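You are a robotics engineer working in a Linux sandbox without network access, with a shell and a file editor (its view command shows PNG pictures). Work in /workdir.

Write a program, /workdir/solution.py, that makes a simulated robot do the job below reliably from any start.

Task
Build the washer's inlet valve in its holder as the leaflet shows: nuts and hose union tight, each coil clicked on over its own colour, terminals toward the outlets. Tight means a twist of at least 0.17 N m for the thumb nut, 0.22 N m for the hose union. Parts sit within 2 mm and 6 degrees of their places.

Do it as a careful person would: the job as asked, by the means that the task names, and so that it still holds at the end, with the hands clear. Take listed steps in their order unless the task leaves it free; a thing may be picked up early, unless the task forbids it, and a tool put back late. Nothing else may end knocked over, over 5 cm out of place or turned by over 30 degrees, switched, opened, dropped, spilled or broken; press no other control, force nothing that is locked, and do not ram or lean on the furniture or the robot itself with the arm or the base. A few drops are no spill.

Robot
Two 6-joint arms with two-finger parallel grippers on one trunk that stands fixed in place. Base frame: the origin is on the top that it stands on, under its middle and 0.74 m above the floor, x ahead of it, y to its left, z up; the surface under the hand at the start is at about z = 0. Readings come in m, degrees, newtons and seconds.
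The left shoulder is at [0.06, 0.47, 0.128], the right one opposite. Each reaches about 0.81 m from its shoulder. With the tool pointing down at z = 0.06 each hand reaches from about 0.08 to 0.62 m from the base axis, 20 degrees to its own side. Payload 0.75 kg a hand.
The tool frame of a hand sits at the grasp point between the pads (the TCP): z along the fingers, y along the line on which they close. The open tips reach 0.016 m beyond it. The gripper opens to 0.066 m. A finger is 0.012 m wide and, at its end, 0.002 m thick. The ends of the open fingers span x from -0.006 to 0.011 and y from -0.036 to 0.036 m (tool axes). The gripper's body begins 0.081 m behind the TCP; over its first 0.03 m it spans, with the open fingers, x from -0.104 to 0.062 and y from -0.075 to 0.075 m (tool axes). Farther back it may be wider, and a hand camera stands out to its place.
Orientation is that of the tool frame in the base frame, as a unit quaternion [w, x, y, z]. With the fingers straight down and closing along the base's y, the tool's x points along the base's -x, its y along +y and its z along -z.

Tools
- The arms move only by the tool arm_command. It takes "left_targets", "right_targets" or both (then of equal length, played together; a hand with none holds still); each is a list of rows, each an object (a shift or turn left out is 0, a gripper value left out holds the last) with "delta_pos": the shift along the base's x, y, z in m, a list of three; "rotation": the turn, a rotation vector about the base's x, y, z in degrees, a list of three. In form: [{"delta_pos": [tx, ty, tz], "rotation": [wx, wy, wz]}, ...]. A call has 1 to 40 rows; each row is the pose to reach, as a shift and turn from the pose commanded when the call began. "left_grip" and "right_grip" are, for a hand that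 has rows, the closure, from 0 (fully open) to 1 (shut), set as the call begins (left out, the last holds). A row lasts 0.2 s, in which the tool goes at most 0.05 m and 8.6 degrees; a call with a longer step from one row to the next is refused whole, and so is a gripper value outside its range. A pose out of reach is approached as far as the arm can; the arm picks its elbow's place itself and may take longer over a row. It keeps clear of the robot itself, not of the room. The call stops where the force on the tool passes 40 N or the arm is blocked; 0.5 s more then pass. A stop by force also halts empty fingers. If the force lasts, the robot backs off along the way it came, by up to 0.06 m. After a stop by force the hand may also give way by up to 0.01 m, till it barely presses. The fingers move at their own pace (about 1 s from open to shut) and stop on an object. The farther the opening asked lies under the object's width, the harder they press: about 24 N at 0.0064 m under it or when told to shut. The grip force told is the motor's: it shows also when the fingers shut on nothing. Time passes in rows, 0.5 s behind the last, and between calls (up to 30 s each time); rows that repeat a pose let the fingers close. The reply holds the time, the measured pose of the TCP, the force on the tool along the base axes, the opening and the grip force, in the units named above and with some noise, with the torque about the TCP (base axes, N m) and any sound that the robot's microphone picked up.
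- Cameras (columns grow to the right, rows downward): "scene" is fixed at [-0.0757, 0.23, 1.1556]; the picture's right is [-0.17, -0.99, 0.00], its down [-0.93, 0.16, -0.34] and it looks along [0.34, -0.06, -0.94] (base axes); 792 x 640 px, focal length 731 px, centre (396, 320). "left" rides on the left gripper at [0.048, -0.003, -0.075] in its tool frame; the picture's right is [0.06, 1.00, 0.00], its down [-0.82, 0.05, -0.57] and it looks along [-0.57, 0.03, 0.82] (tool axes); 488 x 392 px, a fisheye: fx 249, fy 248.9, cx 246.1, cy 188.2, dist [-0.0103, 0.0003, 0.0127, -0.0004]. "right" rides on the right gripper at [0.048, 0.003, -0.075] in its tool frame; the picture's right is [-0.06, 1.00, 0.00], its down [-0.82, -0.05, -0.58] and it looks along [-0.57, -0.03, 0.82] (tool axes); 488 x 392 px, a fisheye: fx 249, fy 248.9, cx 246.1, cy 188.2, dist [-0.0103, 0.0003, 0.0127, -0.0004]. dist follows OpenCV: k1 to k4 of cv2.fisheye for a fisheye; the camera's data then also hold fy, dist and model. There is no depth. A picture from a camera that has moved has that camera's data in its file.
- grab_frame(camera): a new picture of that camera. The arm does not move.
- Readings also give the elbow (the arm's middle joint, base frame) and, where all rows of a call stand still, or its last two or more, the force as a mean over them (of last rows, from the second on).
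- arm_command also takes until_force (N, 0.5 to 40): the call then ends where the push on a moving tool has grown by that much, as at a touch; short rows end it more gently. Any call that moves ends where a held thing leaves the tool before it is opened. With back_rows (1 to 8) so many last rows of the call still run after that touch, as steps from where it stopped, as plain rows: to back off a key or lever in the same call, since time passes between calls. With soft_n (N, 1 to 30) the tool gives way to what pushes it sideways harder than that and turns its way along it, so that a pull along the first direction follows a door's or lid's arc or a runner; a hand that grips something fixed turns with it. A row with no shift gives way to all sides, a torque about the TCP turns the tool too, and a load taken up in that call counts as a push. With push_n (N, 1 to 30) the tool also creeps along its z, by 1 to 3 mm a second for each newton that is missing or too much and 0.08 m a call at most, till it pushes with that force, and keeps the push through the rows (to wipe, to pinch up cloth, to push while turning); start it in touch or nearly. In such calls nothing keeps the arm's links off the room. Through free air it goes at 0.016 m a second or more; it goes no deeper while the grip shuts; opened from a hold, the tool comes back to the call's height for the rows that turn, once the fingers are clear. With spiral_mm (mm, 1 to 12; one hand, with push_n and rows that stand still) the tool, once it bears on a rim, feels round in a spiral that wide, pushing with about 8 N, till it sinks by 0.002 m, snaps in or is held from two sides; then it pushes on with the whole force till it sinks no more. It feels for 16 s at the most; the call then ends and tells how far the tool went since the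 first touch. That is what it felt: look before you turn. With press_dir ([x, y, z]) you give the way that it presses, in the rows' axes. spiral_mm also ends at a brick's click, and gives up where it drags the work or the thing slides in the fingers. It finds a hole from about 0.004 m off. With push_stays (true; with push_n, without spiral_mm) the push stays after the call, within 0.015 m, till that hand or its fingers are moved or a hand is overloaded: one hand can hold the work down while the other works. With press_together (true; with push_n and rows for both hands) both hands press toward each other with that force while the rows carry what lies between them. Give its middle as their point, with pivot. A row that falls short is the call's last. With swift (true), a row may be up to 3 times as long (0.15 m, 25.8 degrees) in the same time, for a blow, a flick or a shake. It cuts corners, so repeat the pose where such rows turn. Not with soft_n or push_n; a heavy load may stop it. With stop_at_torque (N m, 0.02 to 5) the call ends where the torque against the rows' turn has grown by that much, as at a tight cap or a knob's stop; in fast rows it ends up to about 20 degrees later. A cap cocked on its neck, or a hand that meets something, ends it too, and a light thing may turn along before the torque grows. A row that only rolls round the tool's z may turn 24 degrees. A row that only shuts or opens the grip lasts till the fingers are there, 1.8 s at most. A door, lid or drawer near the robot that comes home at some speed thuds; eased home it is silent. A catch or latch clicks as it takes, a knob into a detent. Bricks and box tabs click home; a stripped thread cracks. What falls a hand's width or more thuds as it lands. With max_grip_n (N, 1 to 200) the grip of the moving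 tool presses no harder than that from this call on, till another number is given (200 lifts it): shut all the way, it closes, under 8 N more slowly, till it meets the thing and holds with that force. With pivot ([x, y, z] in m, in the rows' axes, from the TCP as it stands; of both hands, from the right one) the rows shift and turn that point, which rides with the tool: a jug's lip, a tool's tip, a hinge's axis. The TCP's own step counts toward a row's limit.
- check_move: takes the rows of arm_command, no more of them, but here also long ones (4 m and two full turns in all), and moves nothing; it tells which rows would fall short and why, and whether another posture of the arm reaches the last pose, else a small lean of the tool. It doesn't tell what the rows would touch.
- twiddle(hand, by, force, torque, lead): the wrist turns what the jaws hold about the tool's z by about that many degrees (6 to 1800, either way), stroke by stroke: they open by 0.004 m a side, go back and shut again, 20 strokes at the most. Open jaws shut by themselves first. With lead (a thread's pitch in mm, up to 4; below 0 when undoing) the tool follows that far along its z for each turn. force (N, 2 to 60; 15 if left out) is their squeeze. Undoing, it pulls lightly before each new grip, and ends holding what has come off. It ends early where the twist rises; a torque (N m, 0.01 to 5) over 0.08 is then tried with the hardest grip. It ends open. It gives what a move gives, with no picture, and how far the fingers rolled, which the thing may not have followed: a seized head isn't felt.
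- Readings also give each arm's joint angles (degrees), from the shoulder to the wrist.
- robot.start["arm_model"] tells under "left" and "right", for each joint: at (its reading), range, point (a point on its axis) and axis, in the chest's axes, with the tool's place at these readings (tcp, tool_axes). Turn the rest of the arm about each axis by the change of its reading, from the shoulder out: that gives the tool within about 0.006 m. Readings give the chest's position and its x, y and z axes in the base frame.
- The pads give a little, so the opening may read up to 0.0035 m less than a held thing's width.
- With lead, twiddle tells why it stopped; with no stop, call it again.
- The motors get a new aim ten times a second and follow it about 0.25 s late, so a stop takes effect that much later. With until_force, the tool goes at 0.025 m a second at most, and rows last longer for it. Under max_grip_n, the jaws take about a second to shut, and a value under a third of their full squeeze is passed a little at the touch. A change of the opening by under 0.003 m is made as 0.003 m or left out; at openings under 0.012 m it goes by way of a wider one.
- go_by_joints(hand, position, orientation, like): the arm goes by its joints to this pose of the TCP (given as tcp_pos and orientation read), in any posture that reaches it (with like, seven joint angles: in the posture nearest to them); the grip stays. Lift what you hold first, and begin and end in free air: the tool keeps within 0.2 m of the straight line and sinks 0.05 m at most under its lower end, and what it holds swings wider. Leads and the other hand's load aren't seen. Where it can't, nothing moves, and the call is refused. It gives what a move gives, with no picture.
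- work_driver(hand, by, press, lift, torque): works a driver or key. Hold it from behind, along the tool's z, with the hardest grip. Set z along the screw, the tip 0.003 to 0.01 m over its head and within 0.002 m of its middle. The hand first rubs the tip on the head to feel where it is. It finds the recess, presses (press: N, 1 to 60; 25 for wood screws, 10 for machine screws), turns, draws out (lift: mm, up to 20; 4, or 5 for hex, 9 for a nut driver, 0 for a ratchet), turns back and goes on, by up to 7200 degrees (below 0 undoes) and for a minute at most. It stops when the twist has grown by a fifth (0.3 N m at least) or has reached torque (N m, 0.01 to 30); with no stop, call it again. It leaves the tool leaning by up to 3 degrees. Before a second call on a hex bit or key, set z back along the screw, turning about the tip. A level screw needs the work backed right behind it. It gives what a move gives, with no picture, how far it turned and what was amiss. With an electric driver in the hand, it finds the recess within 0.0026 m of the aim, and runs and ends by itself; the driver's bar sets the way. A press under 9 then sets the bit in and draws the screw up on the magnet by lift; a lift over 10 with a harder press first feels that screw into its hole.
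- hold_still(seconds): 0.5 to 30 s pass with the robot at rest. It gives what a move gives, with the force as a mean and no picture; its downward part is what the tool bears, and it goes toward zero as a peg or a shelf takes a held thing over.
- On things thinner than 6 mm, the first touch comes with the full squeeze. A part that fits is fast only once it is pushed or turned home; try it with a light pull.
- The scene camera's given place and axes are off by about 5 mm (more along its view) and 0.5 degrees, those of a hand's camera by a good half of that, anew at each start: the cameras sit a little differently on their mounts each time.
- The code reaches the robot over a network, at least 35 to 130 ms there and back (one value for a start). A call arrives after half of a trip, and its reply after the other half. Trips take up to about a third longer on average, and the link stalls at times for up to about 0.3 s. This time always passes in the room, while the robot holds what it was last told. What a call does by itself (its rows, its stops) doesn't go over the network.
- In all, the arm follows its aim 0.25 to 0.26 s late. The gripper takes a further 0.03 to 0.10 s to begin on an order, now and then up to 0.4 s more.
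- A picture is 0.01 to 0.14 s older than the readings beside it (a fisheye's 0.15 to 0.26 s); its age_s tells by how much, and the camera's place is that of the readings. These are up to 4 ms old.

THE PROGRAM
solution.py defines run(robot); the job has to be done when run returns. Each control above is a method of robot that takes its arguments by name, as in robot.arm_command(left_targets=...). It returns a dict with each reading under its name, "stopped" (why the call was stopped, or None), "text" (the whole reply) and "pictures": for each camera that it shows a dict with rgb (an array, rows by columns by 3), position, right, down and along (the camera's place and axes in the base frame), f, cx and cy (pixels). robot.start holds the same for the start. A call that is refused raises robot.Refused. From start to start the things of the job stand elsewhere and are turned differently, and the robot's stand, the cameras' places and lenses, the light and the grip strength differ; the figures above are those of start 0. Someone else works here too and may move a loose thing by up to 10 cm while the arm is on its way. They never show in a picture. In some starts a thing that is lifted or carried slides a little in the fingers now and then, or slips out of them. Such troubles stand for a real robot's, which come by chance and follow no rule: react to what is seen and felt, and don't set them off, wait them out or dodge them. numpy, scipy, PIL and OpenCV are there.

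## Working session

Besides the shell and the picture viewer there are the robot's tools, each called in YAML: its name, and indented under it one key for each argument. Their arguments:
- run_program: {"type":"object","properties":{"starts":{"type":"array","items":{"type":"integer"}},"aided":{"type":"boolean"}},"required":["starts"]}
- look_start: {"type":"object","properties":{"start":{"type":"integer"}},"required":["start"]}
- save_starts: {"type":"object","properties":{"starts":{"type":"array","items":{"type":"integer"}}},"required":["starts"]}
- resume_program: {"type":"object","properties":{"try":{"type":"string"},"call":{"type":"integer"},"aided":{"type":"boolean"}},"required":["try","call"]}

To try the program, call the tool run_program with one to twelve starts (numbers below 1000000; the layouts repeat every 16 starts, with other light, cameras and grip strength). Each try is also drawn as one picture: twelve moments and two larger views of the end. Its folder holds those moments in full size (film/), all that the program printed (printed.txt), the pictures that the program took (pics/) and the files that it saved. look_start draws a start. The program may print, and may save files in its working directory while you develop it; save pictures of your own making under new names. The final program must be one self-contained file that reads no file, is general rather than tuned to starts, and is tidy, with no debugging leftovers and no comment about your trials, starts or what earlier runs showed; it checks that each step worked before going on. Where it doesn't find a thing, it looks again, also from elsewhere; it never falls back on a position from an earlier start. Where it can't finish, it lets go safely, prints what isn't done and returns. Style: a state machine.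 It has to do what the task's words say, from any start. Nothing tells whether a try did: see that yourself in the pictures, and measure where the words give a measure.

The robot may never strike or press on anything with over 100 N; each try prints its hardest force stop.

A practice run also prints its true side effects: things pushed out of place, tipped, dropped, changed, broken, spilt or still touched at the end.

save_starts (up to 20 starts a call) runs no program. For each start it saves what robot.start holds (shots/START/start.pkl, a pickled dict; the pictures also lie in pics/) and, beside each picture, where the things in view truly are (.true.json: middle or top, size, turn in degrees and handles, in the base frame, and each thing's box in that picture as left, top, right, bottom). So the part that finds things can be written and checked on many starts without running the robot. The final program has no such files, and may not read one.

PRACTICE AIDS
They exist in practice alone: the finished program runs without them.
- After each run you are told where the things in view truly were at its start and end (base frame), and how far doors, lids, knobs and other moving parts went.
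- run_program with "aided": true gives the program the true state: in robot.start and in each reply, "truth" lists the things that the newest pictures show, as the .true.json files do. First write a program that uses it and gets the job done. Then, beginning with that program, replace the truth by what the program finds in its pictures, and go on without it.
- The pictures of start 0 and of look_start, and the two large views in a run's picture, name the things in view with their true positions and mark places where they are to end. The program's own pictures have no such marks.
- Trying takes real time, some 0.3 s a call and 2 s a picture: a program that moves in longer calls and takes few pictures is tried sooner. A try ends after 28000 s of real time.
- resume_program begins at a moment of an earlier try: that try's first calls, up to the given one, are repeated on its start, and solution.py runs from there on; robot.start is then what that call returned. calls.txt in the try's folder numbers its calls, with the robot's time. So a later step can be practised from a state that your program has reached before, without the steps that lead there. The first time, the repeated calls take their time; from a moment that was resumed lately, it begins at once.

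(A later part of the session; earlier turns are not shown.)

```bash
cd /workdir && cat src/a_head.py src/b_shapes.py src/c_view.py src/d_arm.py
```

```text
"""Builds the washer's inlet valve in its holder."""
import copy
import re
from functools import cached_property
from itertools import islice, permutations, product

import cv2
import numpy as np
from scipy.spatial.transform import Rotation

MM = 1e-3
DEG = np.pi / 180
EX, EY, EZ = np.eye(3)


# ---------------------------------------------------------------- geometry

def turn(vector):
    """Rotation matrix of a rotation vector in radians."""
    return cv2.Rodrigues(np.asarray(vector, float))[0]


def turn_vector(matrix):
    return Rotation.from_matrix(matrix).as_rotvec()


def squared_up(matrix):
    u, _, v = np.linalg.svd(matrix)
    return u @ v


def unit(vector):
    return vector / np.linalg.norm(vector, axis=-1, keepdims=True)


def wrapped(angle, period=2 * np.pi):
    return (angle + period / 2) % period - period / 2


class Pose:
    """A place and its axes; a @ b chains poses, a(points) maps points out of the frame."""

    def __init__(self, p=(0, 0, 0), R=None):
        self.p = np.array(p, float)
        self.R = np.eye(3) if R is None else np.array(R, float)

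    def __matmul__(self, other):
        return Pose(self.p + self.R @ other.p, self.R @ other.R)

    def __call__(self, points):
        return np.asarray(points) @ self.R.T + self.p

    @property
    def inverse(self):
        return Pose(-self.R.T @ self.p, self.R.T)

    @property
    def yaw(self):
        return np.arctan2(self.R[1, 0], self.R[0, 0])

    @property
    def tilt(self):
        return np.arccos(np.clip(self.R[2, 2], -1, 1))

    def moved(self, shift=(0, 0, 0), rotation=(0, 0, 0)):
        """Shifted, and turned about its own origin, along the outer axes."""
        return Pose(self.p + shift, turn(rotation) @ self.R)

    def raised(self, height):
        return Pose(self.p + height * EZ, self.R)

    def way_to(self, other):
        return np.r_[other.p - self.p, turn_vector(other.R @ self.R.T)]


def upright(x, y, z=0.0, yaw=0.0):
    return Pose((x, y, z), turn(yaw * EZ))


# ---------------------------------------------------------------- shapes (given in mm)

class Ring:
    """A level circle that hides nothing: the rim of a hole."""

    def __init__(self, radius, z, x=0.0, y=0.0):
        self.radius, self.centre = radius * MM, np.array([x, y, z]) * MM
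        self.corners, self.core = [self.centre], np.zeros((0, 3))

    def edges(self, eye, step):
        return circle_points(self.centre, self.radius, EX, EY, step)

    def hides(self, eye, points):
        return np.zeros(len(points), bool)

    def distance(self, points):
        return np.full(len(points), np.inf)


class Box:
    """A block, with its upright edges rounded off by corner; rims names the faces that show level edges."""

    def __init__(self, xs, ys, zs, corner=0.0, rims=(0, 1)):
        self.low, self.high = np.sort(np.array([xs, ys, zs]) * MM, axis=1).T
        self.corner, self.rims = corner * MM, rims
        self.corners = list(product(*zip(self.low, self.high)))
        self.core = self.low + list(product((0.1, 0.9), (0.1, 0.9), (0.25, 0.5, 0.75))) * (self.high - self.low)

    def edges(self, eye, step):
        (x0, y0, z0), (x1, y1, z1), trim = self.low, self.high, self.corner
        ends = [] if trim else [((x, y, z0), (x, y, z1)) for x in (x0, x1) for y in (y0, y1)]
        for z in np.array([z0, z1])[list(self.rims)]:
            ends += [((x0 + trim, y, z), (x1 - trim, y, z)) for y in (y0, y1)]
            ends += [((x, y0 + trim, z), (x, y1 - trim, z)) for x in (x0, x1)]
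        return joined([line_points(np.array(start), np.array(end), step) for start, end in ends])

    def hides(self, eye, points):
        ray = points - eye + 1e-12
        a, b = (self.low + SKIN - eye) / ray, (self.high - SKIN - eye) / ray
        enter, leave = np.minimum(a, b).max(1), np.maximum(a, b).min(1)
        return (enter < leave) & (enter < 1) & (leave > 0)

    def distance(self, points):
        return signed_distance(np.maximum(self.low - points, points - self.high))


class Rod:
    """A cylinder along z (or along y, at height y then); rims names the ends that show an edge."""

    def __init__(self, radius, span, x=0.0, y=0.0, rims=(0, 1), along_y=False, sides=True):
        self.radius, self.span, self.rims, self.sides = radius * MM, np.array(span) * MM, rims, sides
        self.u, self.v, self.axis = (EX, EZ, EY) if along_y else (EX, EY, EZ)
        self.foot = (x * self.u + y * self.v) * MM
        self.corners = joined(self.rim(end, 3 * MM) for end in (0, 1))[0]
        self.core = joined(circle_points(self.foot + along * self.axis, 0.8 * self.radius, self.u, self.v, 4 * MM)
                           for along in np.linspace(*self.span, 5)[1:-1])[0]

    def rim(self, end, step):
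        return circle_points(self.foot + self.span[end] * self.axis, self.radius, self.u, self.v, step)

    def edges(self, eye, step):
        found = [self.rim(end, step) for end in self.rims]
        a, b = (eye - self.foot) @ self.u, (eye - self.foot) @ self.v
        if self.sides and np.hypot(a, b) > 1.5 * self.radius:
            spread = np.arccos(self.radius / np.hypot(a, b))
            for angle in np.arctan2(b, a) + np.array([-spread, spread]):
                side = self.foot + self.radius * (np.cos(angle) * self.u + np.sin(angle) * self.v)
                found.append(line_points(side + self.span[0] * self.axis, side + self.span[1] * self.axis, step))
        return joined(found)

    def hides(self, eye, points):
        axes = np.array([self.u, self.v, self.axis]).T
        start, ray = (eye - self.foot) @ axes, (points - eye) @ axes + 1e-12
        a, b = (ray[:, :2] ** 2).sum(1), ray[:, :2] @ start[:2]
        root = b * b - a * (start[:2] @ start[:2] - (self.radius - SKIN) ** 2)
        half = np.sqrt(np.maximum(root, 0))
        low, high = (self.span.min() + SKIN - start[2]) / ray[:, 2], (self.span.max() - SKIN - start[2]) / ray[:, 2]
        enter = np.maximum((-b - half) / a, np.minimum(low, high))
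        leave = np.minimum((-b + half) / a, np.maximum(low, high))
        return (root > 0) & (enter < leave) & (enter < 1) & (leave > 0)

    def distance(self, points):
        u, v, along = np.array([self.u, self.v, self.axis]) @ (points - self.foot).T
        return signed_distance(np.c_[np.hypot(u, v) - self.radius, np.maximum(self.span[0] - along, along - self.span[1])])


SKIN = 0.05 * MM


def signed_distance(beyond):
    return np.linalg.norm(np.maximum(beyond, 0), axis=1) + np.minimum(beyond.max(1), 0)


def joined(pairs):
    pairs = list(pairs) + [(np.zeros((0, 3)), np.zeros((0, 3)))]
    return np.vstack([pair[0] for pair in pairs]), np.vstack([pair[1] for pair in pairs])


def line_points(start, end, step):
    count = max(1, int(np.linalg.norm(end - start) / step + 0.377))
    share = (np.arange(count)[:, None] + 0.5) / count
    return start + share * (end - start), np.tile(unit(end - start), (count, 1))


def circle_points(centre, radius, u, v, step):
    count = max(12, int(2 * np.pi * radius / step))
    angle = np.arange(count)[:, None] * 2 * np.pi / count
    return centre + radius * (np.cos(angle) * u + np.sin(angle) * v), np.cos(angle) * v - np.sin(angle) * u


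def hidden(shape, eye, points):
    """Which points (in the shape's frame) the shape hides from the eye."""
    mask = np.zeros(len(points), bool)
    for piece in shape:
        mask |= piece.hides(eye, points)
    return mask


# ---------------------------------------------------------------- pictures

def camera_pose(picture):
    return Pose(picture["position"], squared_up(np.array([picture["right"], picture["down"], picture["along"]]).T))


class Lens:
    """Maps between a fisheye's pixels and rays in the camera's frame."""

    def __init__(self, picture):
        self.focal = np.array([picture["f"], picture["fy"]])
        self.centre = np.array([picture["cx"], picture["cy"]])
        self.dist = [float(k) for k in picture["dist"]]

    def stretch(self, angle):
        k, t = self.dist, angle * angle
        return 1 + t * (k[0] + t * (k[1] + t * (k[2] + t * k[3])))

    def pixels(self, points):
        off = np.hypot(points[..., 0], points[..., 1]) + 1e-12
        angle = np.minimum(np.arctan2(off, points[..., 2]), 1.5)
        return points[..., :2] * (angle * self.stretch(angle) / off)[..., None] * self.focal + self.centre

    def rays(self, pixels):
        flat = (np.asarray(pixels, float) - self.centre) / self.focal
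        off = np.linalg.norm(flat, axis=-1, keepdims=True) + 1e-12
        angle = off
        for _ in range(8):
            angle = off / self.stretch(angle)
        return np.concatenate([flat * np.sin(angle) / off, np.cos(angle)], -1)


FINGER = ([(-0.6, 0, 16.5), (7.9, 0, 16.5), (7.9, 1.2, 16.5), (15.5, 23, -28), (15.5, 60, -28), (0, 70, -90),
           (-40, 0, -110), (-26.5, 6, -56), (-7, 0.3, -2)],
          [(27.5, 5.5, -46), (29.5, 21, -49), (27, 26, -56), (0, 50, -90), (0, 5.5, -90)])     # outlines, in mm


class View:
    """A picture of a hand's camera, with the arm's readings at that time."""

    def __init__(self, picture, arm):
        self.arm, self.joints, self.opening = arm, arm.joints, arm.opening
        self.lens, self.rgb = Lens(picture), picture["rgb"]
        self.place()

    def place(self):
        """Works out where the camera truly was, by the arm's present calibration."""
        self.tool = self.arm.chain.pose(self.joints)
        self.pose = self.tool @ self.arm.mount
        self.__dict__.pop("clear", None)

    @cached_property
    def image(self):
        return cv2.GaussianBlur(self.rgb.astype(np.float32), (0, 0), 0.6)

    @cached_property
    def clear(self):
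        """1 where neither a finger nor the lens's rim hides the scene."""
        mask = np.zeros(self.rgb.shape[:2], np.uint8)
        cv2.circle(mask, tuple(int(c) for c in self.lens.centre), int(1.04 * self.lens.focal[0]), 1, -1)
        for outline in FINGER:
            corners = np.array(outline) * MM + (0, self.opening / 2, 0)
            points = np.vstack([line_points(a, b, 3 * MM)[0] for a, b in zip(corners, np.roll(corners, -1, 0))])
            for side in (-1, 1):
                pixels = self.lens.pixels(self.arm.mount.inverse(points * (1, side, 1)))
                cv2.fillPoly(mask, [pixels.round().astype(np.int32)], 0)
        return cv2.erode(mask, np.ones((7, 7)), borderValue=0).astype(np.float32)

    def pixels(self, points):
        return self.lens.pixels((np.asarray(points) - self.pose.p) @ self.pose.R)


def sample(image, pixels, how=cv2.INTER_LINEAR):
    """An image's values at a table of pixels (rows by columns by 2)."""
    return cv2.remap(image, pixels.astype(np.float32), None, how)


# ---------------------------------------------------------------- arms

class Trouble(Exception):
    """A step did not work out."""


POINTING_DOWN = np.diag([-1.0, 1.0, -1.0])


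def hand_axes(yaw, pitch=0.0):
    """Fingers down with the camera looking along the heading yaw; pitch swings the tips that way."""
    return turn(yaw * EZ) @ turn(-pitch * EY) @ POINTING_DOWN


def heading_and_lean(axes):
    swing = np.cross(-EZ, axes[:, 2])
    lean = swing / np.sinc(np.arccos(np.clip(-axes[2, 2], -1, 1)) / np.pi)
    return Pose(R=turn(-lean) @ axes @ POINTING_DOWN).yaw, lean


def hand_points(opening):
    """Points all over the gripper, in the tool's frame."""
    points = []
    for back in (0, 2, 4, 7, 10, 14, 19, 25, 32, 40, 50, 62, 78):
        xs = np.linspace(-0.6 - 0.36 * back, 30 if back > 55 else 7.9 + 0.18 * back, 3 + back // 10)
        ys = opening / 2 / MM + np.linspace(0, min(2 + 0.5 * back, 32), 2 + back // 12)
        points += [(x, side * y, 16.5 - back) for x in xs for y in ys for side in (-1, 1)]
    points += [(x, y, z) for x in np.linspace(-104, 62, 10) for y in np.linspace(-75, 75, 9) for z in (-81, -111)]
    points += [(x, y, -66) for x in (35, 50, 65) for y in (-18, 0, 18)]
    return np.array(points) * MM


HAND = hand_points(0.03)
MAST = unit(np.array([-0.3, 0, 1]))     # the way in which the robot's own mast rises from the origin


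def mast_gap(tool):
    return np.linalg.norm(np.cross(tool(HAND), MAST), axis=1).min() - 0.04


class Chain:
    """The kinematics of an arm's six moving joints."""

    def __init__(self, model, chest):
        self.used = [i for i, (low, high) in enumerate(model["range"]) if high > low]
        self.start = np.radians(model["at"])[self.used]
        self.limits = np.radians(model["range"])[self.used]
        self.points = chest(np.array(model["point"])[self.used])
        self.axes = unit(np.array(model["axis"], float)[self.used]) @ chest.R.T
        self.tool = chest @ Pose(model["tcp"], squared_up(np.array(model["tool_axes"]).T))
        self.screw = np.sign(self.axes[5] @ self.tool.R[:, 2])      # the way in which the last joint drives a screw in
        self.points[5], self.axes[5] = self.tool.p, self.screw * self.tool.R[:, 2]

    def corrected(self, offsets, shift, lean):
        """The same arm with its joints reading low by offsets, and its foot shifted and leaning."""
        shoulder = Pose(self.points[1])
        foot = shoulder.moved(shift, lean) @ shoulder.inverse
        other = copy.copy(self)
        other.start, other.points = self.start - offsets, foot(self.points)
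        other.axes, other.tool = self.axes @ foot.R.T, foot @ self.tool
        return other

    def links(self, joints):
        moved, points, axes = Pose(), [], []
        for point, axis, angle in zip(self.points, self.axes, joints - self.start):
            points.append(moved(point))
            axes.append(moved.R @ axis)
            rotation = turn(axis * angle)
            moved = moved @ Pose(point - rotation @ point, rotation)
        return moved @ self.tool, np.array(points), np.array(axes)

    def pose(self, joints):
        return self.links(joints)[0]

    def jacobian(self, joints, held=Pose()):
        tool, points, axes = self.links(joints)
        pose = tool @ held
        return pose, np.vstack([np.cross(axes, pose.p - points).T, axes.T])

    def solve(self, goal, joints):
        """The joint angles near these that give a pose, or None."""
        for _ in range(25):
            pose, jacobian = self.jacobian(joints)
            way = pose.way_to(goal)
            if np.abs(way).max() < 1e-6:
                return joints
            step = np.linalg.solve(jacobian.T @ jacobian + 1e-7 * np.eye(6), jacobian.T @ way)
            joints = joints + step * min(1, 0.3 / np.abs(step).max())
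        return None


class Arm:
    """One arm. Poses are true ones: the joints' offsets and friction are allowed for here."""

    BAND = np.array([0.22, 0.62, 0.36, 0.28, 0.33, 0.28]) * DEG     # lead at which friction lets a joint go
    SAG = np.array([[0, 1.85, 1.2, 2, 2, 0], [0, 1, 0, 0, 0, 0]]) * DEG     # per metre of the hand's and elbow's lever
    LEVERS = np.array([0.65, 0.65, 0.5, 0.2, 0.2, 0])       # the farthest that the TCP gets from each axis
    WIDEST = 0.066
< truncated lines 373-398 >
... weights = np.repeat([1 / (0.06 * MM), 1 / (0.06 * DEG)], 3)
        system = np.vstack([jacobian * weights[:, None], np.eye(6) / (0.035 * DEG)])
        self.joints = joints + np.linalg.lstsq(system, np.r_[pose.way_to(told) * weights, np.zeros(6)], rcond=None)[0]
        self.opening, self.squeeze, self.force, self.torque = (
            reply[self.side + name] for name in ("_opening", "_grasp_force", "_wrist_force", "_torque"))
        self.clicked |= bool(re.search("heard:.*(snap|click)", reply["text"]))
        self.reply = reply

    def resync(self):
        """Takes the commanded pose to be the one that holds the arm where it is."""
        self.extra = np.zeros(6)            # what the joints need hereabouts besides their sag
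        self.note_aim(self.resting(self.joints))

    def note_aim(self, aim):
        self.aim, self.commanded = aim, self.told.pose(aim)

    def resting(self, joints):
        """The aim at which the arm rests at these readings, with no load on its friction."""
        tool, points, axes = self.told.links(joints)
        hand, elbow = ((np.cross(weight - points, EZ) * axes).sum(1) for weight in (tool(-0.1 * EZ), points[2]))
        return joints + hand * self.SAG[0] + elbow * self.SAG[1] + np.clip(self.extra, -1.6 * DEG, 1.6 * DEG)

    @property
    def pose(self):
        return self.chain.pose(self.joints)

    def azimuth(self, point):
        return np.arctan2(point[1] - self.shoulder[1], point[0] - self.shoulder[0])

    def radius(self, point):
        return np.hypot(*(point[:2] - self.shoulder[:2]))

    def view(self):
        """A picture of the hand's camera, taken once the arm has come to rest."""
        self.wait()
        return View(self.robot.grab_frame(camera=self.side)["pictures"][self.side], self)

    def side_view(self):
        """A picture with the hand rolled by about a quarter turn."""
        angle = self.chain.screw * self.aim[5]
        aims = self.rolled(angle - np.copysign(80 * DEG, angle), 20 * DEG)
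        self.send(aims[:max(self.clear_rows(aims), 0)])
        return self.view()

    def grip(self, opening):
        """Brings the fingers to an opening, or onto what lies between them."""
        self.send([self.aim] * 2, opening)

    def relax(self, opening=None):
        """Stops pushing, and only then opens."""
        self.send(list(np.linspace(self.aim, self.resting(self.joints), 4)[1:]))
        if opening:
            self.grip(opening)

    def wait(self, seconds=0.5):
        self.read(self.robot.hold_still(seconds=seconds))

    def rows(self, aims):
        ways = [self.commanded.way_to(self.told.pose(aim)) for aim in aims]
        return [{"delta_pos": way[:3].tolist(), "rotation": np.degrees(way[3:]).tolist()} for way in ways]

    def send(self, aims, opening=None, **options):
        """Plays these joint aims as rows; tells whether they ran to their end."""
        for first in range(0, len(aims), 40):
            batch = aims[first:first + 40]
            options[self.side + "_targets"] = self.rows(batch)
            if opening is not None:
                options[self.side + "_grip"] = float(np.clip(1 - opening / self.WIDEST, 0, 1))
            self.read(self.robot.arm_command(**options))
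            self.note_aim(batch[-1])
            if self.reply["stopped"] or "out of reach" in self.reply["text"]:
                self.resync()
                if "left the tool" in str(self.reply["stopped"]):
                    raise Trouble("it slipped out of the fingers")
                return False
        return True

    def polar(self, pose):
        heading, lean = heading_and_lean(pose.R)
        azimuth = self.azimuth(pose.p)
        return np.r_[self.radius(pose.p), azimuth, pose.p[2], wrapped(heading - azimuth), turn(-azimuth * EZ) @ lean]

    def unpolar(self, values):
        radius, azimuth, z, heading = values[:4]
        swing = turn(azimuth * EZ)
        place = np.r_[(self.shoulder + radius * swing[:, 0])[:2], z]
        return Pose(place, swing @ turn(values[4:]) @ hand_axes(heading))

    def plan(self, goals, pace):
        """Joint readings, one a row, on a way through these poses."""
        path = [self.joints]
        for goal in goals:
            for pose in self.past_mast(self.chain.pose(path[-1]), goal):
                path += self.arc(path[-1], pose, pace) or self.swing(path[-1], pose, pace)
                path += path[-1:] * (pose is not goals[-1])     # a pause keeps the arm from cutting the corner
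        return np.array(path[1:])

    def past_mast(self, start, goal, tries=3):
        """The goal, and before it the corners by which the hand keeps off the robot's mast."""
        poses = [self.unpolar(values) for values in np.linspace(self.polar(start), self.polar(goal), 12)]
        gaps = [mast_gap(pose) for pose in poses]
        if not tries or min(gaps) > min(5 * MM, gaps[0], gaps[-1]) - 3 * MM:
            return [goal]
        say("PAST MAST", np.array(gaps))  # DEV
        corner = poses[np.argmin(gaps)]
        middle = corner(-0.1 * EZ)
        while mast_gap(corner) < 20 * MM:
            corner = corner.moved(5 * MM * unit(middle - MAST * middle[2] / MAST[2]))
        return self.past_mast(start, corner, tries - 1) + self.past_mast(corner, goal, tries - 1)

    def arc(self, joints, goal, pace):
        """The way round the shoulder to a pose, or None where the arm cannot follow it."""
        a, b, path = self.polar(self.chain.pose(joints)), self.polar(goal), []
        length = np.linalg.norm([b[0] - a[0], max(a[0], b[0]) * (b[1] - a[1]), b[2] - a[2]])
        angle = abs(b[1] - a[1] + b[3] - a[3]) + np.linalg.norm(b[4:] - a[4:]) + 0.5 * abs(b[1] - a[1])
        count = int(max(length / pace, angle / (6.5 * DEG))) + 1
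        for share in np.arange(1, count + 1) / count:
            before, joints = joints, self.chain.solve(self.unpolar(a + share * (b - a)), joints)
            if joints is None or not self.allows(joints, DEG) or np.abs(joints - before).max() > 20 * DEG:
                return None
            path.append(joints)
        return path

    def swing(self, joints, goal, pace):
        """The way to a pose with each joint turning evenly."""
        end = self.posture(goal, DEG)
        if end is None:
            raise Trouble("a pose is out of the %s arm's reach" % self.side)
        say("SWING", np.degrees(joints).round().tolist(), np.degrees(end).round().tolist())  # DEV
        change = np.abs(end - joints)
        count = int(max(change @ self.LEVERS / pace, change.sum() / (6.5 * DEG))) + 1
        return list(np.linspace(joints, end, count + 1)[1:])

    def posture(self, pose, margin=6 * DEG):
        """The joint readings at a pose, or None where it is out of reach."""
        joints = self.chain.start
        if np.linalg.norm(pose(self.wrist) - self.shoulder) > self.stretch:
            return None
        a, b = self.polar(self.chain.pose(joints)), self.polar(pose)
        for share in (0.5, 1):
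            joints = self.chain.solve(self.unpolar(a + share * (b - a)), joints)
            if joints is None:
                return None
        return joints if self.allows(joints, margin) else None

    def way_up(self, pose, height):
        """Poses from this one up to a height: straight up as far as the arm reaches, then toward an easier posture."""
        if pose.p[2] > height:
            return []
        place, way = self.polar(pose), []
        for z in np.linspace(place[2], height, 7)[1:]:
            below, place = place, np.r_[place[:2], z, place[3:]]
            for step in range(30):
                pose = self.unpolar(place)
                if self.posture(pose, 3 * DEG) is not None:
                    break
                place[0] += 3 * MM * np.sign(0.38 - self.radius(pose(self.wrist)))
                place[3:] *= 1 if 3 * MM * step < z - below[2] else 0.97
            if place[0] != below[0] and not way:
                way.append(below)
        return [self.unpolar(values) for values in way + [place]]

    def allows(self, joints, margin):
        low, high = self.chain.limits.T.copy()
        (low[2], high[2]), low[4] = self.ELBOW, self.WRIST_BEND
        return bool(((joints > low + margin) & (joints < high - margin)).all())

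    def clear_rows(self, aims):
        """Asks the robot how many of these aims the arm can follow without meeting the robot itself."""
        answer = self.robot.check_move(**{self.side + "_targets": self.rows(aims)})
        short = re.search(r"fall short: rows? (\d+)", answer["text"])
        return int(short[1]) - 2 if short else len(aims)

    def move(self, *goals, pace=0.035, opening=None, free=True):
        """Goes through these poses. free tells that nothing is touched, so that the arm can learn from its miss."""
        if not goals:
            return
        path = self.plan(goals, pace)
        before = path[-2] if len(path) > 1 else self.joints
        path = np.vstack([path[:-1], before + np.outer([0.6, 0.88, 1], path[-1] - before)])
        recent = path - np.vstack([np.tile(self.joints, (4, 1)), path])[:len(path)]
        way = np.clip(recent / (0.15 * DEG), -1, 1)
        self.extra *= np.exp(-np.linalg.norm((path[-1] - self.joints)[:5]) / (25 * DEG))
        aims = [self.resting(joints) + lead for joints, lead in zip(path, way * self.BAND)]
        if not self.send(aims + [aims[-1], self.resting(path[-1])], opening):
            raise Trouble("the %s arm was stopped: %s" % (self.side, self.reply["stopped"] or "out of reach"))
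        if free:
            short = (path[-1] - self.joints) * (np.abs(way[-1]) > 0.9)
            self.extra += 0.6 * short
            self.note_aim(self.aim - 0.2 * short)

    def rolled(self, to, pace):
        """Aims that turn the last joint alone to an angle, which counts the way that drives a screw in."""
        goal = np.r_[self.aim[:5], self.chain.screw * to]
        return list(np.linspace(self.aim, goal, int(abs(goal[5] - self.aim[5]) / pace) + 2)[1:])

    def roll_range(self):
        """The angles between which the open hand can roll where it is."""
        self.send(self.rolled(0, 22 * DEG))
        ends = []
        for end in (-160 * DEG, 160 * DEG):
            aims = [self.aim] + self.rolled(end, 10 * DEG)
            ends.append(self.chain.screw * aims[max(self.clear_rows(aims[1:]), 0)][5])
        return ends

    def twist(self, to, pace, torque):
        """Rolls toward an angle; tells whether it met that torque on the way."""
        if self.send(self.rolled(to, pace), stop_at_torque=torque):
            return False
        if "torque" not in str(self.reply["stopped"]):
            raise Trouble("the %s hand was stopped: %s" % (self.side, self.reply["stopped"]))
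        return True

    def nudge(self, change):
        """Shifts some joints by a little, while friction keeps the others where they are."""
        before, way = self.joints, np.sign(change)
        rest = self.resting(before + change)
        self.send([rest + way * self.BAND / 2] * 2 + [rest])
        short = way * (before + change - self.joints)
        stuck = way * (self.joints - before) < 0.025 * DEG
        self.extra += way * np.where(stuck, np.maximum(0.5 * short, 0) + 0.07 * DEG, 0.5 * short)

    def dip(self, depth):
        """Lowers the hand by the shoulder alone, so that the other joints keep their places; it presses but lightly."""
        goal = self.joints - depth / self.chain.jacobian(self.joints)[1][2, 1] * np.eye(6)[1]
        way = np.sign(goal - self.joints)
        for more in (0.1 * DEG, 0.55 * DEG):
            short = way @ (goal - self.joints)
            if short > 0.2 * DEG:
                peak = self.resting(goal) + way * (self.BAND + more)
                self.send([peak - way * short * share for share in (0.6, 0.3, 0, 0)] + [peak - way * self.BAND])

    def height_over(self, goal, held=Pose()):
        return (self.pose @ held).p[2] - goal.p[2]

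    def lower(self, goal, held=Pose()):
        """Feeds the frame held down toward a goal till it is there or bears on something; tells how far above it it is."""
        while self.height_over(goal, held) > -0.5 * MM:
            before = self.height_over(goal, held)
            self.move(goal.raised(max(before - 7 * MM, -2 * MM)) @ held.inverse, pace=0.004, free=False)
            if before - self.height_over(goal, held) < 2 * MM:
                self.dip(3 * MM)
                if before - self.height_over(goal, held) < 2 * MM:
                    break
        say("down", goal.way_to(self.pose @ held), self.force)  # DEV
        return self.height_over(goal, held)

    def bear_down(self, depth):
        """Aims the shoulder so far past its friction that the hand presses lightly, and follows down by that depth."""
        change = -depth / self.chain.jacobian(self.joints)[1][2, 1]
        shoulder = self.resting(self.joints)[1] + change + np.sign(change) * self.BAND[1]
        self.send([np.r_[self.aim[0], shoulder, self.aim[2:]]])

    def push(self, force):
        """Presses the tool down where it is, harder and harder, till something clicks or it bears that force."""
        pose = self.pose
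        for lead in np.arange(4 * MM, 2 * MM * force, 3 * MM):
            joints = self.chain.solve(pose.raised(-lead), self.joints)
            if self.clicked or self.force[2] > force or joints is None or not self.send([self.resting(joints)] * 2):
                break
        self.relax()

    def settle(self, goal, held=Pose(), side=0.6 * MM, height=1.0 * MM, yaw=1.0 * DEG, above=0.0):
        """Nudges till the frame held (in the tool's) lies about that near the goal, or else that far above it, on the
        arc along which the shoulder alone will lower it there."""
        scale = np.diag(1 / np.array([side, side, height, 0.9 * DEG, 0.9 * DEG, yaw]))
        for attempt in range(18):
            pose, jacobian = self.chain.jacobian(self.joints, held)
            arc = jacobian[:, 1] / jacobian[2, 1] * (above > 0)
            scale[:2, 2] = -arc[:2] / side
            error = scale @ (pose.way_to(goal) + above * arc)
            self.tries = attempt  # DEV
            if max(np.hypot(*error[:2]), abs(error[2]), np.hypot(*error[3:5]), abs(error[5])) < 1 + attempt / 20:
                break
            self.nudge(fewest_joints(scale @ jacobian, error))


def fewest_joints(jacobian, error):
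    """A small joint change that brings a scaled error well under one, moving as few joints as it can."""
    def best(chosen):
        part = jacobian[:, chosen]
        change = np.zeros(6)
        change[chosen] = np.linalg.solve(part.T @ part + np.eye(len(chosen)) / (2 * DEG) ** 2, part.T @ error)
        return np.linalg.norm(error - jacobian @ change), change

    chosen = list(range(6))
    while len(chosen) > 1:
        fewer = min(([j for j in chosen if j != drop] for drop in chosen), key=lambda rest: best(rest)[0])
        if best(fewer)[0] > 0.75:
            break
        chosen = fewer
    return best(chosen)[1]
```

```bash
cd /workdir && sed -n 98,130p src/d_arm.py; cat src/e_calib.py src/f_kinds.py
```

```text
    SAG = np.array([[0, 1.85, 1.2, 2, 2, 0], [0, 1, 0, 0, 0, 0]]) * DEG     # per metre of the hand's and elbow's lever
    LEVERS = np.array([0.65, 0.65, 0.5, 0.2, 0.2, 0])       # the farthest that the TCP gets from each axis
    WIDEST = 0.066
    GIRTH = 0.088       # how near the hand may come to the axis of its own shoulder
    ELBOW = np.array([20, 165]) * DEG
    WRIST_BEND = 10 * DEG       # the least: a straight wrist cannot follow every turn

    def __init__(self, robot, side):
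        start = robot.start
        self.robot, self.side = robot, side
        chest = Pose(start["chest position"], np.array(start["chest axes"]).T)
        self.chain = self.told = Chain(start["arm_model"][side], chest)
        self.shoulder = self.told.points[1]
        self.wrist = self.told.tool.inverse(self.told.points[4]) * EZ       # in the tool's frame
        straight = np.r_[self.told.start[:2], self.ELBOW[0], self.told.start[3:]]
        self.stretch = np.linalg.norm(self.told.pose(straight)(self.wrist) - self.shoulder)
        self.clicked = False
        self.read(start)
        self.mount = self.told_mount = self.pose.inverse @ camera_pose(start["pictures"][side])
        self.resync()
        self.commanded.R = POINTING_DOWN

    def read(self, reply):
        """Takes the joint angles that agree best with all of the readings."""
        joints = np.radians(reply[self.side + "_joint angles"])[self.chain.used]
        w, x, y, z = reply[self.side + "_orientation"]
        told = Pose(reply[self.side + "_tcp_pos"], Rotation.from_quat([x, y, z, w]).as_matrix())
        pose, jacobian = self.told.jacobian(joints)
        weights = np.repeat([1 / (0.06 * MM), 1 / (0.06 * DEG)], 3)
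        system = np.vstack([jacobian * weights[:, None], np.eye(6) / (0.035 * DEG)])
        self.joints = joints + np.linalg.lstsq(system, np.r_[pose.way_to(told) * weights, np.zeros(6)], rcond=None)[0]
        self.opening, self.squeeze, self.force, self.torque = (
            reply[self.side + name] for name in ("_opening", "_grasp_force", "_wrist_force", "_torque"))


# ---------------------------------------------------------------- calibration on the table's texture

CELL = 0.7 * MM
PATCH = 20


def table_colour(views):
    """The table fills most of the views, so its colour is their usual one."""
    return np.median(np.vstack([view.image[::4, ::4][view.clear[::4, ::4] > 0] for view in views]), 0)


def table_mask(colours, arm):
    """1 for the colours that this arm's camera gives the bare table, in light or shade."""
    red, green, blue = np.moveaxis(np.log((colours + 3) / arm.table_colour), -1, 0)
    tint = np.log(arm.table_colour[2] / arm.table_colour[0])
    bare = (blue - red > -0.55 * tint) & (blue - red < 0.6) & (blue - green < 0.35) & (blue - green > -0.15) & (blue > -0.8)
    return bare.astype(np.float32)


class TableMap:
    """The table's fine texture in a view, as seen from straight above on a grid that all views share."""

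    SIZE = 640

    def __init__(self, view):
        middle = view.pose.p + 0.3 * view.pose.p[2] * view.pose.R[:, 2]
        self.corner = np.round(middle[:2] / CELL).astype(int) - self.SIZE // 2
        x, y = np.meshgrid(*(CELL * (self.corner[:, None] + np.arange(self.SIZE))), indexing="ij")
        points = np.stack([x, y, 0 * x], -1)
        pixels = view.pixels(points)
        bare = cv2.erode(table_mask(view.image, view.arm), np.ones((7, 7))) * view.clear
        sharp = ((points - view.pose.p) ** 2).sum(2) < 0.45 * view.pose.p[2]
        valid = ((sample(bare, pixels) > 0.99) & sharp).astype(np.float32)
        shade = sample(np.log(view.image.sum(2) + 1), pixels) * valid
        fine, coarse = (cv2.GaussianBlur(shade, (0, 0), s) / (cv2.GaussianBlur(valid, (0, 0), s) + 1e-6)
                        for s in (1.2, 5))
        self.texture = (fine - coarse) * valid
        self.cover = cv2.blur(valid, (2 * PATCH + 1,) * 2) > 0.97

    def covers(self, cell, margin):
        i, j = cell - self.corner
        return min(i, j) >= margin and max(i, j) < self.SIZE - margin and self.cover[i, j]

    def patch(self, cell, half):
        i, j = cell - self.corner
        return self.texture[i - half:i + half + 1, j - half:j + half + 1]


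def peak_offset(before, at, after):
    return 0.5 * (before - after) / np.minimum(before - 2 * at + after, -1e-9)


def match_table(views, search):
    """Pairs of views, and their pairs of rays, that show the same spot of the table."""
    maps, pairs, rays = [TableMap(view) for view in views], [], []
    low, high = np.min([m.corner for m in maps], 0), np.max([m.corner for m in maps], 0) + TableMap.SIZE
    for cell in np.stack(np.meshgrid(*map(np.arange, low, high, (30, 30))), -1).reshape(-1, 2):
        seen = [k for k, m in enumerate(maps) if m.covers(cell, PATCH + search)]
        if len(seen) < 2:
            continue
        spot = np.r_[cell * CELL, 0]
        a = min(seen, key=lambda k: np.linalg.norm(views[k].pose.p - spot))
        for b in seen:
            if b == a:
                continue
            score = cv2.matchTemplate(maps[b].patch(cell, PATCH + search), maps[a].patch(cell, PATCH),
                                      cv2.TM_CCOEFF_NORMED)
            i, j = np.unravel_index(score.argmax(), score.shape)
            if score[i, j] > 0.55 and 0 < min(i, j) and max(i, j) < 2 * search:
                shift = [i + peak_offset(*score[i - 1:i + 2, j]), j + peak_offset(*score[i, j - 1:j + 2]), search]
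                pairs.append((a, b))
                rays.append((views[a].pose.inverse(spot), views[b].pose.inverse(spot + (np.array(shift) - search) * CELL)))
    return np.array(pairs), unit(np.array(rays).reshape(-1, 2, 3))


def match_equations(poses, pairs, rays, scale):
    """Normal equations for small moves of the cameras that bring matched rays together, and the misses in pixels."""
    places, axes = np.array([pose.p for pose in poses]), np.array([pose.R for pose in poses])

    def misses(moves):
        p = [places[pairs[:, k]] + moves[6 * k:6 * k + 3] for k in (0, 1)]
        R = [(turn(moves[6 * k + 3:6 * k + 6]) @ axes)[pairs[:, k]] for k in (0, 1)]
        ray = np.einsum("nij,nj->ni", R[0], rays[:, 0])
        spots = p[0] - ray * (p[0][:, 2:] / ray[:, 2:])
        return 250 * (unit(np.einsum("nji,nj->ni", R[1], spots - p[1])) - rays[:, 1])

    miss = misses(np.zeros(12))
    slopes = np.stack([(misses(1e-6 * e) - miss) / 1e-6 for e in np.eye(12)], -1)
    jacobian = np.zeros((len(pairs), 3, len(poses), 6))
    for k in (0, 1):
        jacobian[np.arange(len(pairs)), :, pairs[:, k]] = slopes[..., 6 * k:6 * k + 6]
    jacobian, size = jacobian.reshape(miss.size, -1), np.linalg.norm(miss, axis=1)
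    weighted = jacobian.T / np.repeat(0.3 ** 2 * (1 + (size / scale) ** 2), 3)
    return weighted @ jacobian, weighted @ miss.ravel(), size


ARM_ERRORS = np.r_[[2 * DEG] * 6, [2 * MM] * 3, [0.3 * DEG] * 2, [3 * MM] * 3, [0.3 * DEG] * 3]
READING_ERRORS = np.repeat([0.15 * MM, 0.05 * DEG], 3)


def with_errors(arm, errors):
    """The chain and the camera's mount under errors of the joints, of the foot and of the mount."""
    chain = arm.told.corrected(errors[:6], errors[6:9], np.r_[errors[9:11], 0])
    return chain, arm.told_mount.moved(errors[11:14], errors[14:])


def calibrate(arms, views):
    """Corrects the arms' chains and mounts so that all views agree; returns each arm's count of good matches."""
    for arm in arms:
        arm.table_colour = table_colour([view for view in views if view.arm is arm])
    count = len(ARM_ERRORS)
    owner = np.array([arms.index(view.arm) for view in views])
    spread = np.r_[np.tile(ARM_ERRORS, len(arms)), np.tile(READING_ERRORS, len(views))]
    values = np.zeros(len(spread))
    errors, wobble = values[:count * len(arms)].reshape(-1, count), values[count * len(arms):].reshape(-1, 6)

    def cameras(change):
        settings = [with_errors(arm, own + change) for arm, own in zip(arms, errors)]
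        return [settings[k][0].pose(view.joints) @ settings[k][1] for view, k in zip(views, owner)]

    for search, noise in ((48, 1.5), (10, 0.7), (4, 0.4)):
        pairs, rays = match_table(views, search)
        if len(pairs) < 30:
            return [0] * len(arms)
        poses = cameras(0)
        effect = np.zeros((len(views), 6, len(arms), count))
        for column, change in enumerate(1e-6 * np.eye(count)):
            effect[np.arange(len(views)), :, owner, column] = [a.way_to(b) / 1e-6 for a, b in zip(poses, cameras(change))]
        effect = np.hstack([effect.reshape(wobble.size, -1), np.eye(wobble.size)])
        for scale in np.geomspace(search / 2, noise, 10):
            poses = [pose.moved(way[:3], way[3:]) for pose, way in zip(cameras(0), wobble)]
            normal, pull, size = match_equations(poses, pairs, rays, scale)
            values -= np.linalg.solve(effect.T @ normal @ effect + np.diag(spread ** -2),
                                      effect.T @ pull + values / spread ** 2)
        for arm, own in zip(arms, errors):
            arm.chain, arm.mount = with_errors(arm, own)
        for view in views:
            view.place()
    calibrate.info = errors, wobble, size  # DEV
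    return [int(((size < 1) & (owner[pairs] == k).all(1)).sum()) for k in range(len(arms))]


# ---------------------------------------------------------------- the things of the job

class Kind:
    """A kind of thing: its shape, spots (mm) that show its colour, and the turns (degrees) by which it may fall over."""

    def __init__(self, name, shape, spots, period=0, step=1.5, falls=(), faint=0.0):
        self.name, self.shape, self.spots = name, shape, np.array(spots, float) * MM
        self.period = period * DEG          # the turn after which it looks the same; 0 if round
        self.faint = faint                  # how much less support than others its edges find in a picture
        self.step, self.scale = step * MM, np.ones(3)
        self.corners = np.vstack([piece.corners for piece in shape])
        self.core = np.vstack([piece.core for piece in shape])      # points within its walls
        self.radius, self.height = np.hypot(*self.corners[:, :2].T).max(), self.corners[:, 2].max()
        self.stances = [Pose()] + [self.grounded(self.centred(turn(fall * DEG))) for fall in falls]

    def centred(self, axes, place=np.zeros(3)):
        """Its pose when it is turned so and has its middle at that place."""
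        return Pose(place - axes[:, 2] * self.height / 2, axes)

    def flipped(self, pose):
        """That pose with top and bottom changing places."""
        return pose @ Pose(self.height * EZ, turn(np.pi * EY))

    def grounded(self, pose):
        """That pose, brought up or down till it touches the table."""
        return pose.raised(-pose(self.corners)[:, 2].min())

    def squashed(self, share):
        """The same kind, pressed together along its y to this share of its width."""
        other = copy.copy(self)
        other.scale = np.array([1, share, 1])
        return other

    def edges(self, eye):
        """Points on the edges that it shows to the eye, and the edges' directions there."""
        eye = eye / self.scale
        points, ways = joined(piece.edges(eye, self.step) for piece in self.shape)
        shown = ~hidden(self.shape, eye, points)
        return points[shown] * self.scale, unit(ways[shown] * self.scale)

    def alike(self, pose):
        """The poses in which it looks as in this one."""
        return [pose @ upright(0, 0, 0, yaw) for yaw in np.arange(0, 359 * DEG, self.period or 15 * DEG)]


def spots_round(radius, z):
    return [(radius * np.cos(a), radius * np.sin(a), z) for a in np.arange(8) * np.pi / 4]


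BORES = (-40, 0, 40)
STUDS = (-80, 80)
INLET = 62
FLANGE = 15.3       # the top of the strainer's, on which the seal lies

HOLDER = Kind("holder", [Box((-118, 118), (-73, 73), (0, 11.8)), Box((-20, 20), (-71, -61), (11.8, 22))]
              + [Ring(3, 12, x, y) for x in (-100, 100) for y in (-60, 60)]
              + [Box((s * 97.7, s * 108), (-45, 15), (11.8, 24.8), rims=(1,)) for s in (-1, 1)]
              + [Box((s * 64, s * 94.7), (-15 + t * 21.5, -15 + t * 30), (11.8, 24.8), rims=(1,))
                 for s in (-1, 1) for t in (-1, 1)],
              [(x, y, 12) for x in (-40, 0, 40) for y in (-30, 0, 30, 55)], 360, 4)
BODY = Kind("body", [Box((-94, 94), (-18, 18), (0, 23.8), 2), Box((-16, 16), (18, 77.7), (0, 17), 2),
                     Rod(13, (17, 45.1), 0, INLET, rims=(1,)), Ring(9.3, 45.1, 0, INLET)]
            + [piece for x in BORES for piece in (
                Ring(12.1, 23.8, x), Rod(6.6, (-25.5, -18), x, 8.5, rims=(0,), along_y=True),
                Rod(5.6, (-40, -25.5), x, 8.5, rims=(0,), along_y=True))]
            + [piece for x in STUDS for piece in (
                Box((x - 12, x + 12), (-12, 12), (23.8, 27.8), rims=(1,)), Rod(3, (27.8, 47.3), x, rims=(1,)))],
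            [(x, y, 24) for x in (-60, -20, 20, 60) for y in (-12, 12)], 360, 2.5)
DIAPHRAGM = Kind("diaphragm", [Rod(11.5, (0, 3)), Rod(6, (3, 15.7), rims=(1,)), Ring(4, 15.7)],
                 spots_round(9.5, 3), falls=(113 * EY, 180 * EY))
RACK = Kind("rack", [Box((-85, 85), (-20, 20), (0, 14))], [(x, 13, 14) for x in (-45, 0, 45)], 180, 4)
STAND = Kind("stand", [Box((s * 54, s * 66), (-24.5, 24.5), (0, 14)) for s in (-1, 1)], [], 180, 4)
PLUNGER = Kind("plunger", [Rod(3.5, (0.6, 29.4)), Ring(2.8, 0), Ring(2.8, 30)], [(0, 0, 30)],
               step=0.6, falls=(90 * EY,), faint=0.11)
TUBE = Kind("guide tube", [Rod(11.5, (0, 4.5), rims=(0,)), Rod(15, (4.5, 8.4)), Rod(8.65, (8.4, 41), rims=(1,))],
            spots_round(4, 42), falls=(101 * EY, 180 * EY))
PLATE = Kind("clamp plate", [Box((-92.5, 92.5), (-16, 16), (0, 3.8), 5)] + [Ring(10.2, 3.8, x) for x in BORES]
             + [Ring(4.2, 3.8, x) for x in STUDS], [(x, y, 4) for x in (-60, -20, 20, 60) for y in (-9, 9)], 180, 2.5)
NUT = Kind("thumb nut", [Rod(6.9, (0, 3.4), rims=(0,)), Rod(10.9, (3.4, 13.8)), Ring(3, 13.8), Ring(3.6, 0)],
           spots_round(7, 14), falls=(90 * EY, 180 * EY))
STRAINER = Kind("strainer", [Rod(8.6, (0, 13), rims=(0,)), Rod(12, (13, FLANGE)), Rod(6, (FLANGE, 27), rims=(1,)),
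                             Ring(3.6, 27)], spots_round(9.5, FLANGE), falls=(75 * EY, 117 * EY, 180 * EY))
SEAL = Kind("seal", [Rod(11, (0, 0.9), rims=(), sides=False), Rod(11.9, (0.9, 4.8)), Ring(6.9, 4.8)], spots_round(9.5, 5))
UNION = Kind("hose union", [Rod(17.5, (0, 19)), Rod(8.5, (19, 42.3), rims=(1,)), Ring(6.6, 42.3), Ring(13.5, 0)],
             spots_round(14, 19), falls=(90 * EY, 111 * EY, 180 * EY))
COIL = Kind("coil", [Box((-15.1, 15.1), (-15.1, 15.1), (0, 26.1), 4), Ring(9.1, 26.1), Ring(9.1, 0),
                     Box((-8.9, 8.9), (-22.8, -15), (4, 17.8))]
            + [Box((s * 1.7, s * 7), (-19.5, -18.6), (17.8, 25), rims=(1,)) for s in (-1, 1)],
            spots_round(12, 26), 360, falls=(90 * EY, -90 * EY, 180 * EY, 90 * EX, -90 * EX))


class Thing:
    def __init__(self, kind, pose, support=1.0):
        self.kind, self.pose, self.support = kind, pose, support

    def hides(self, eye, points):
        inward = self.pose.inverse
        return hidden(self.kind.shape, inward(eye), inward(points))

    def distance(self, points):
        points = self.pose.inverse(points)
        return np.min([piece.distance(points) for piece in self.kind.shape], 0)

    def gap(self, points):
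        """As distance, but the points in its holes count as just clear of it."""
        distance, inside = self.distance(points), self.pose.inverse(points)
        for ring in self.kind.shape:
            if isinstance(ring, Ring):
                distance[(np.hypot(*(inside - ring.centre)[:, :2].T) < ring.radius + 1 * MM) & (distance < 0)] = 0
        return distance

    def neighbours(self, things):
        return [other for other in things if other is not self
                and np.linalg.norm(other.pose.p - self.pose.p) < other.kind.radius + self.kind.radius + 0.05]

    @property
    def top(self):
        return self.pose(self.kind.corners)[:, 2].max()

    @property
    def bottom(self):
        return self.pose(self.kind.corners)[:, 2].min()

    @property
    def middle(self):
        return self.pose(self.kind.height / 2 * EZ)

    @property
    def fallen(self):
        return self.pose.tilt > 30 * DEG
```

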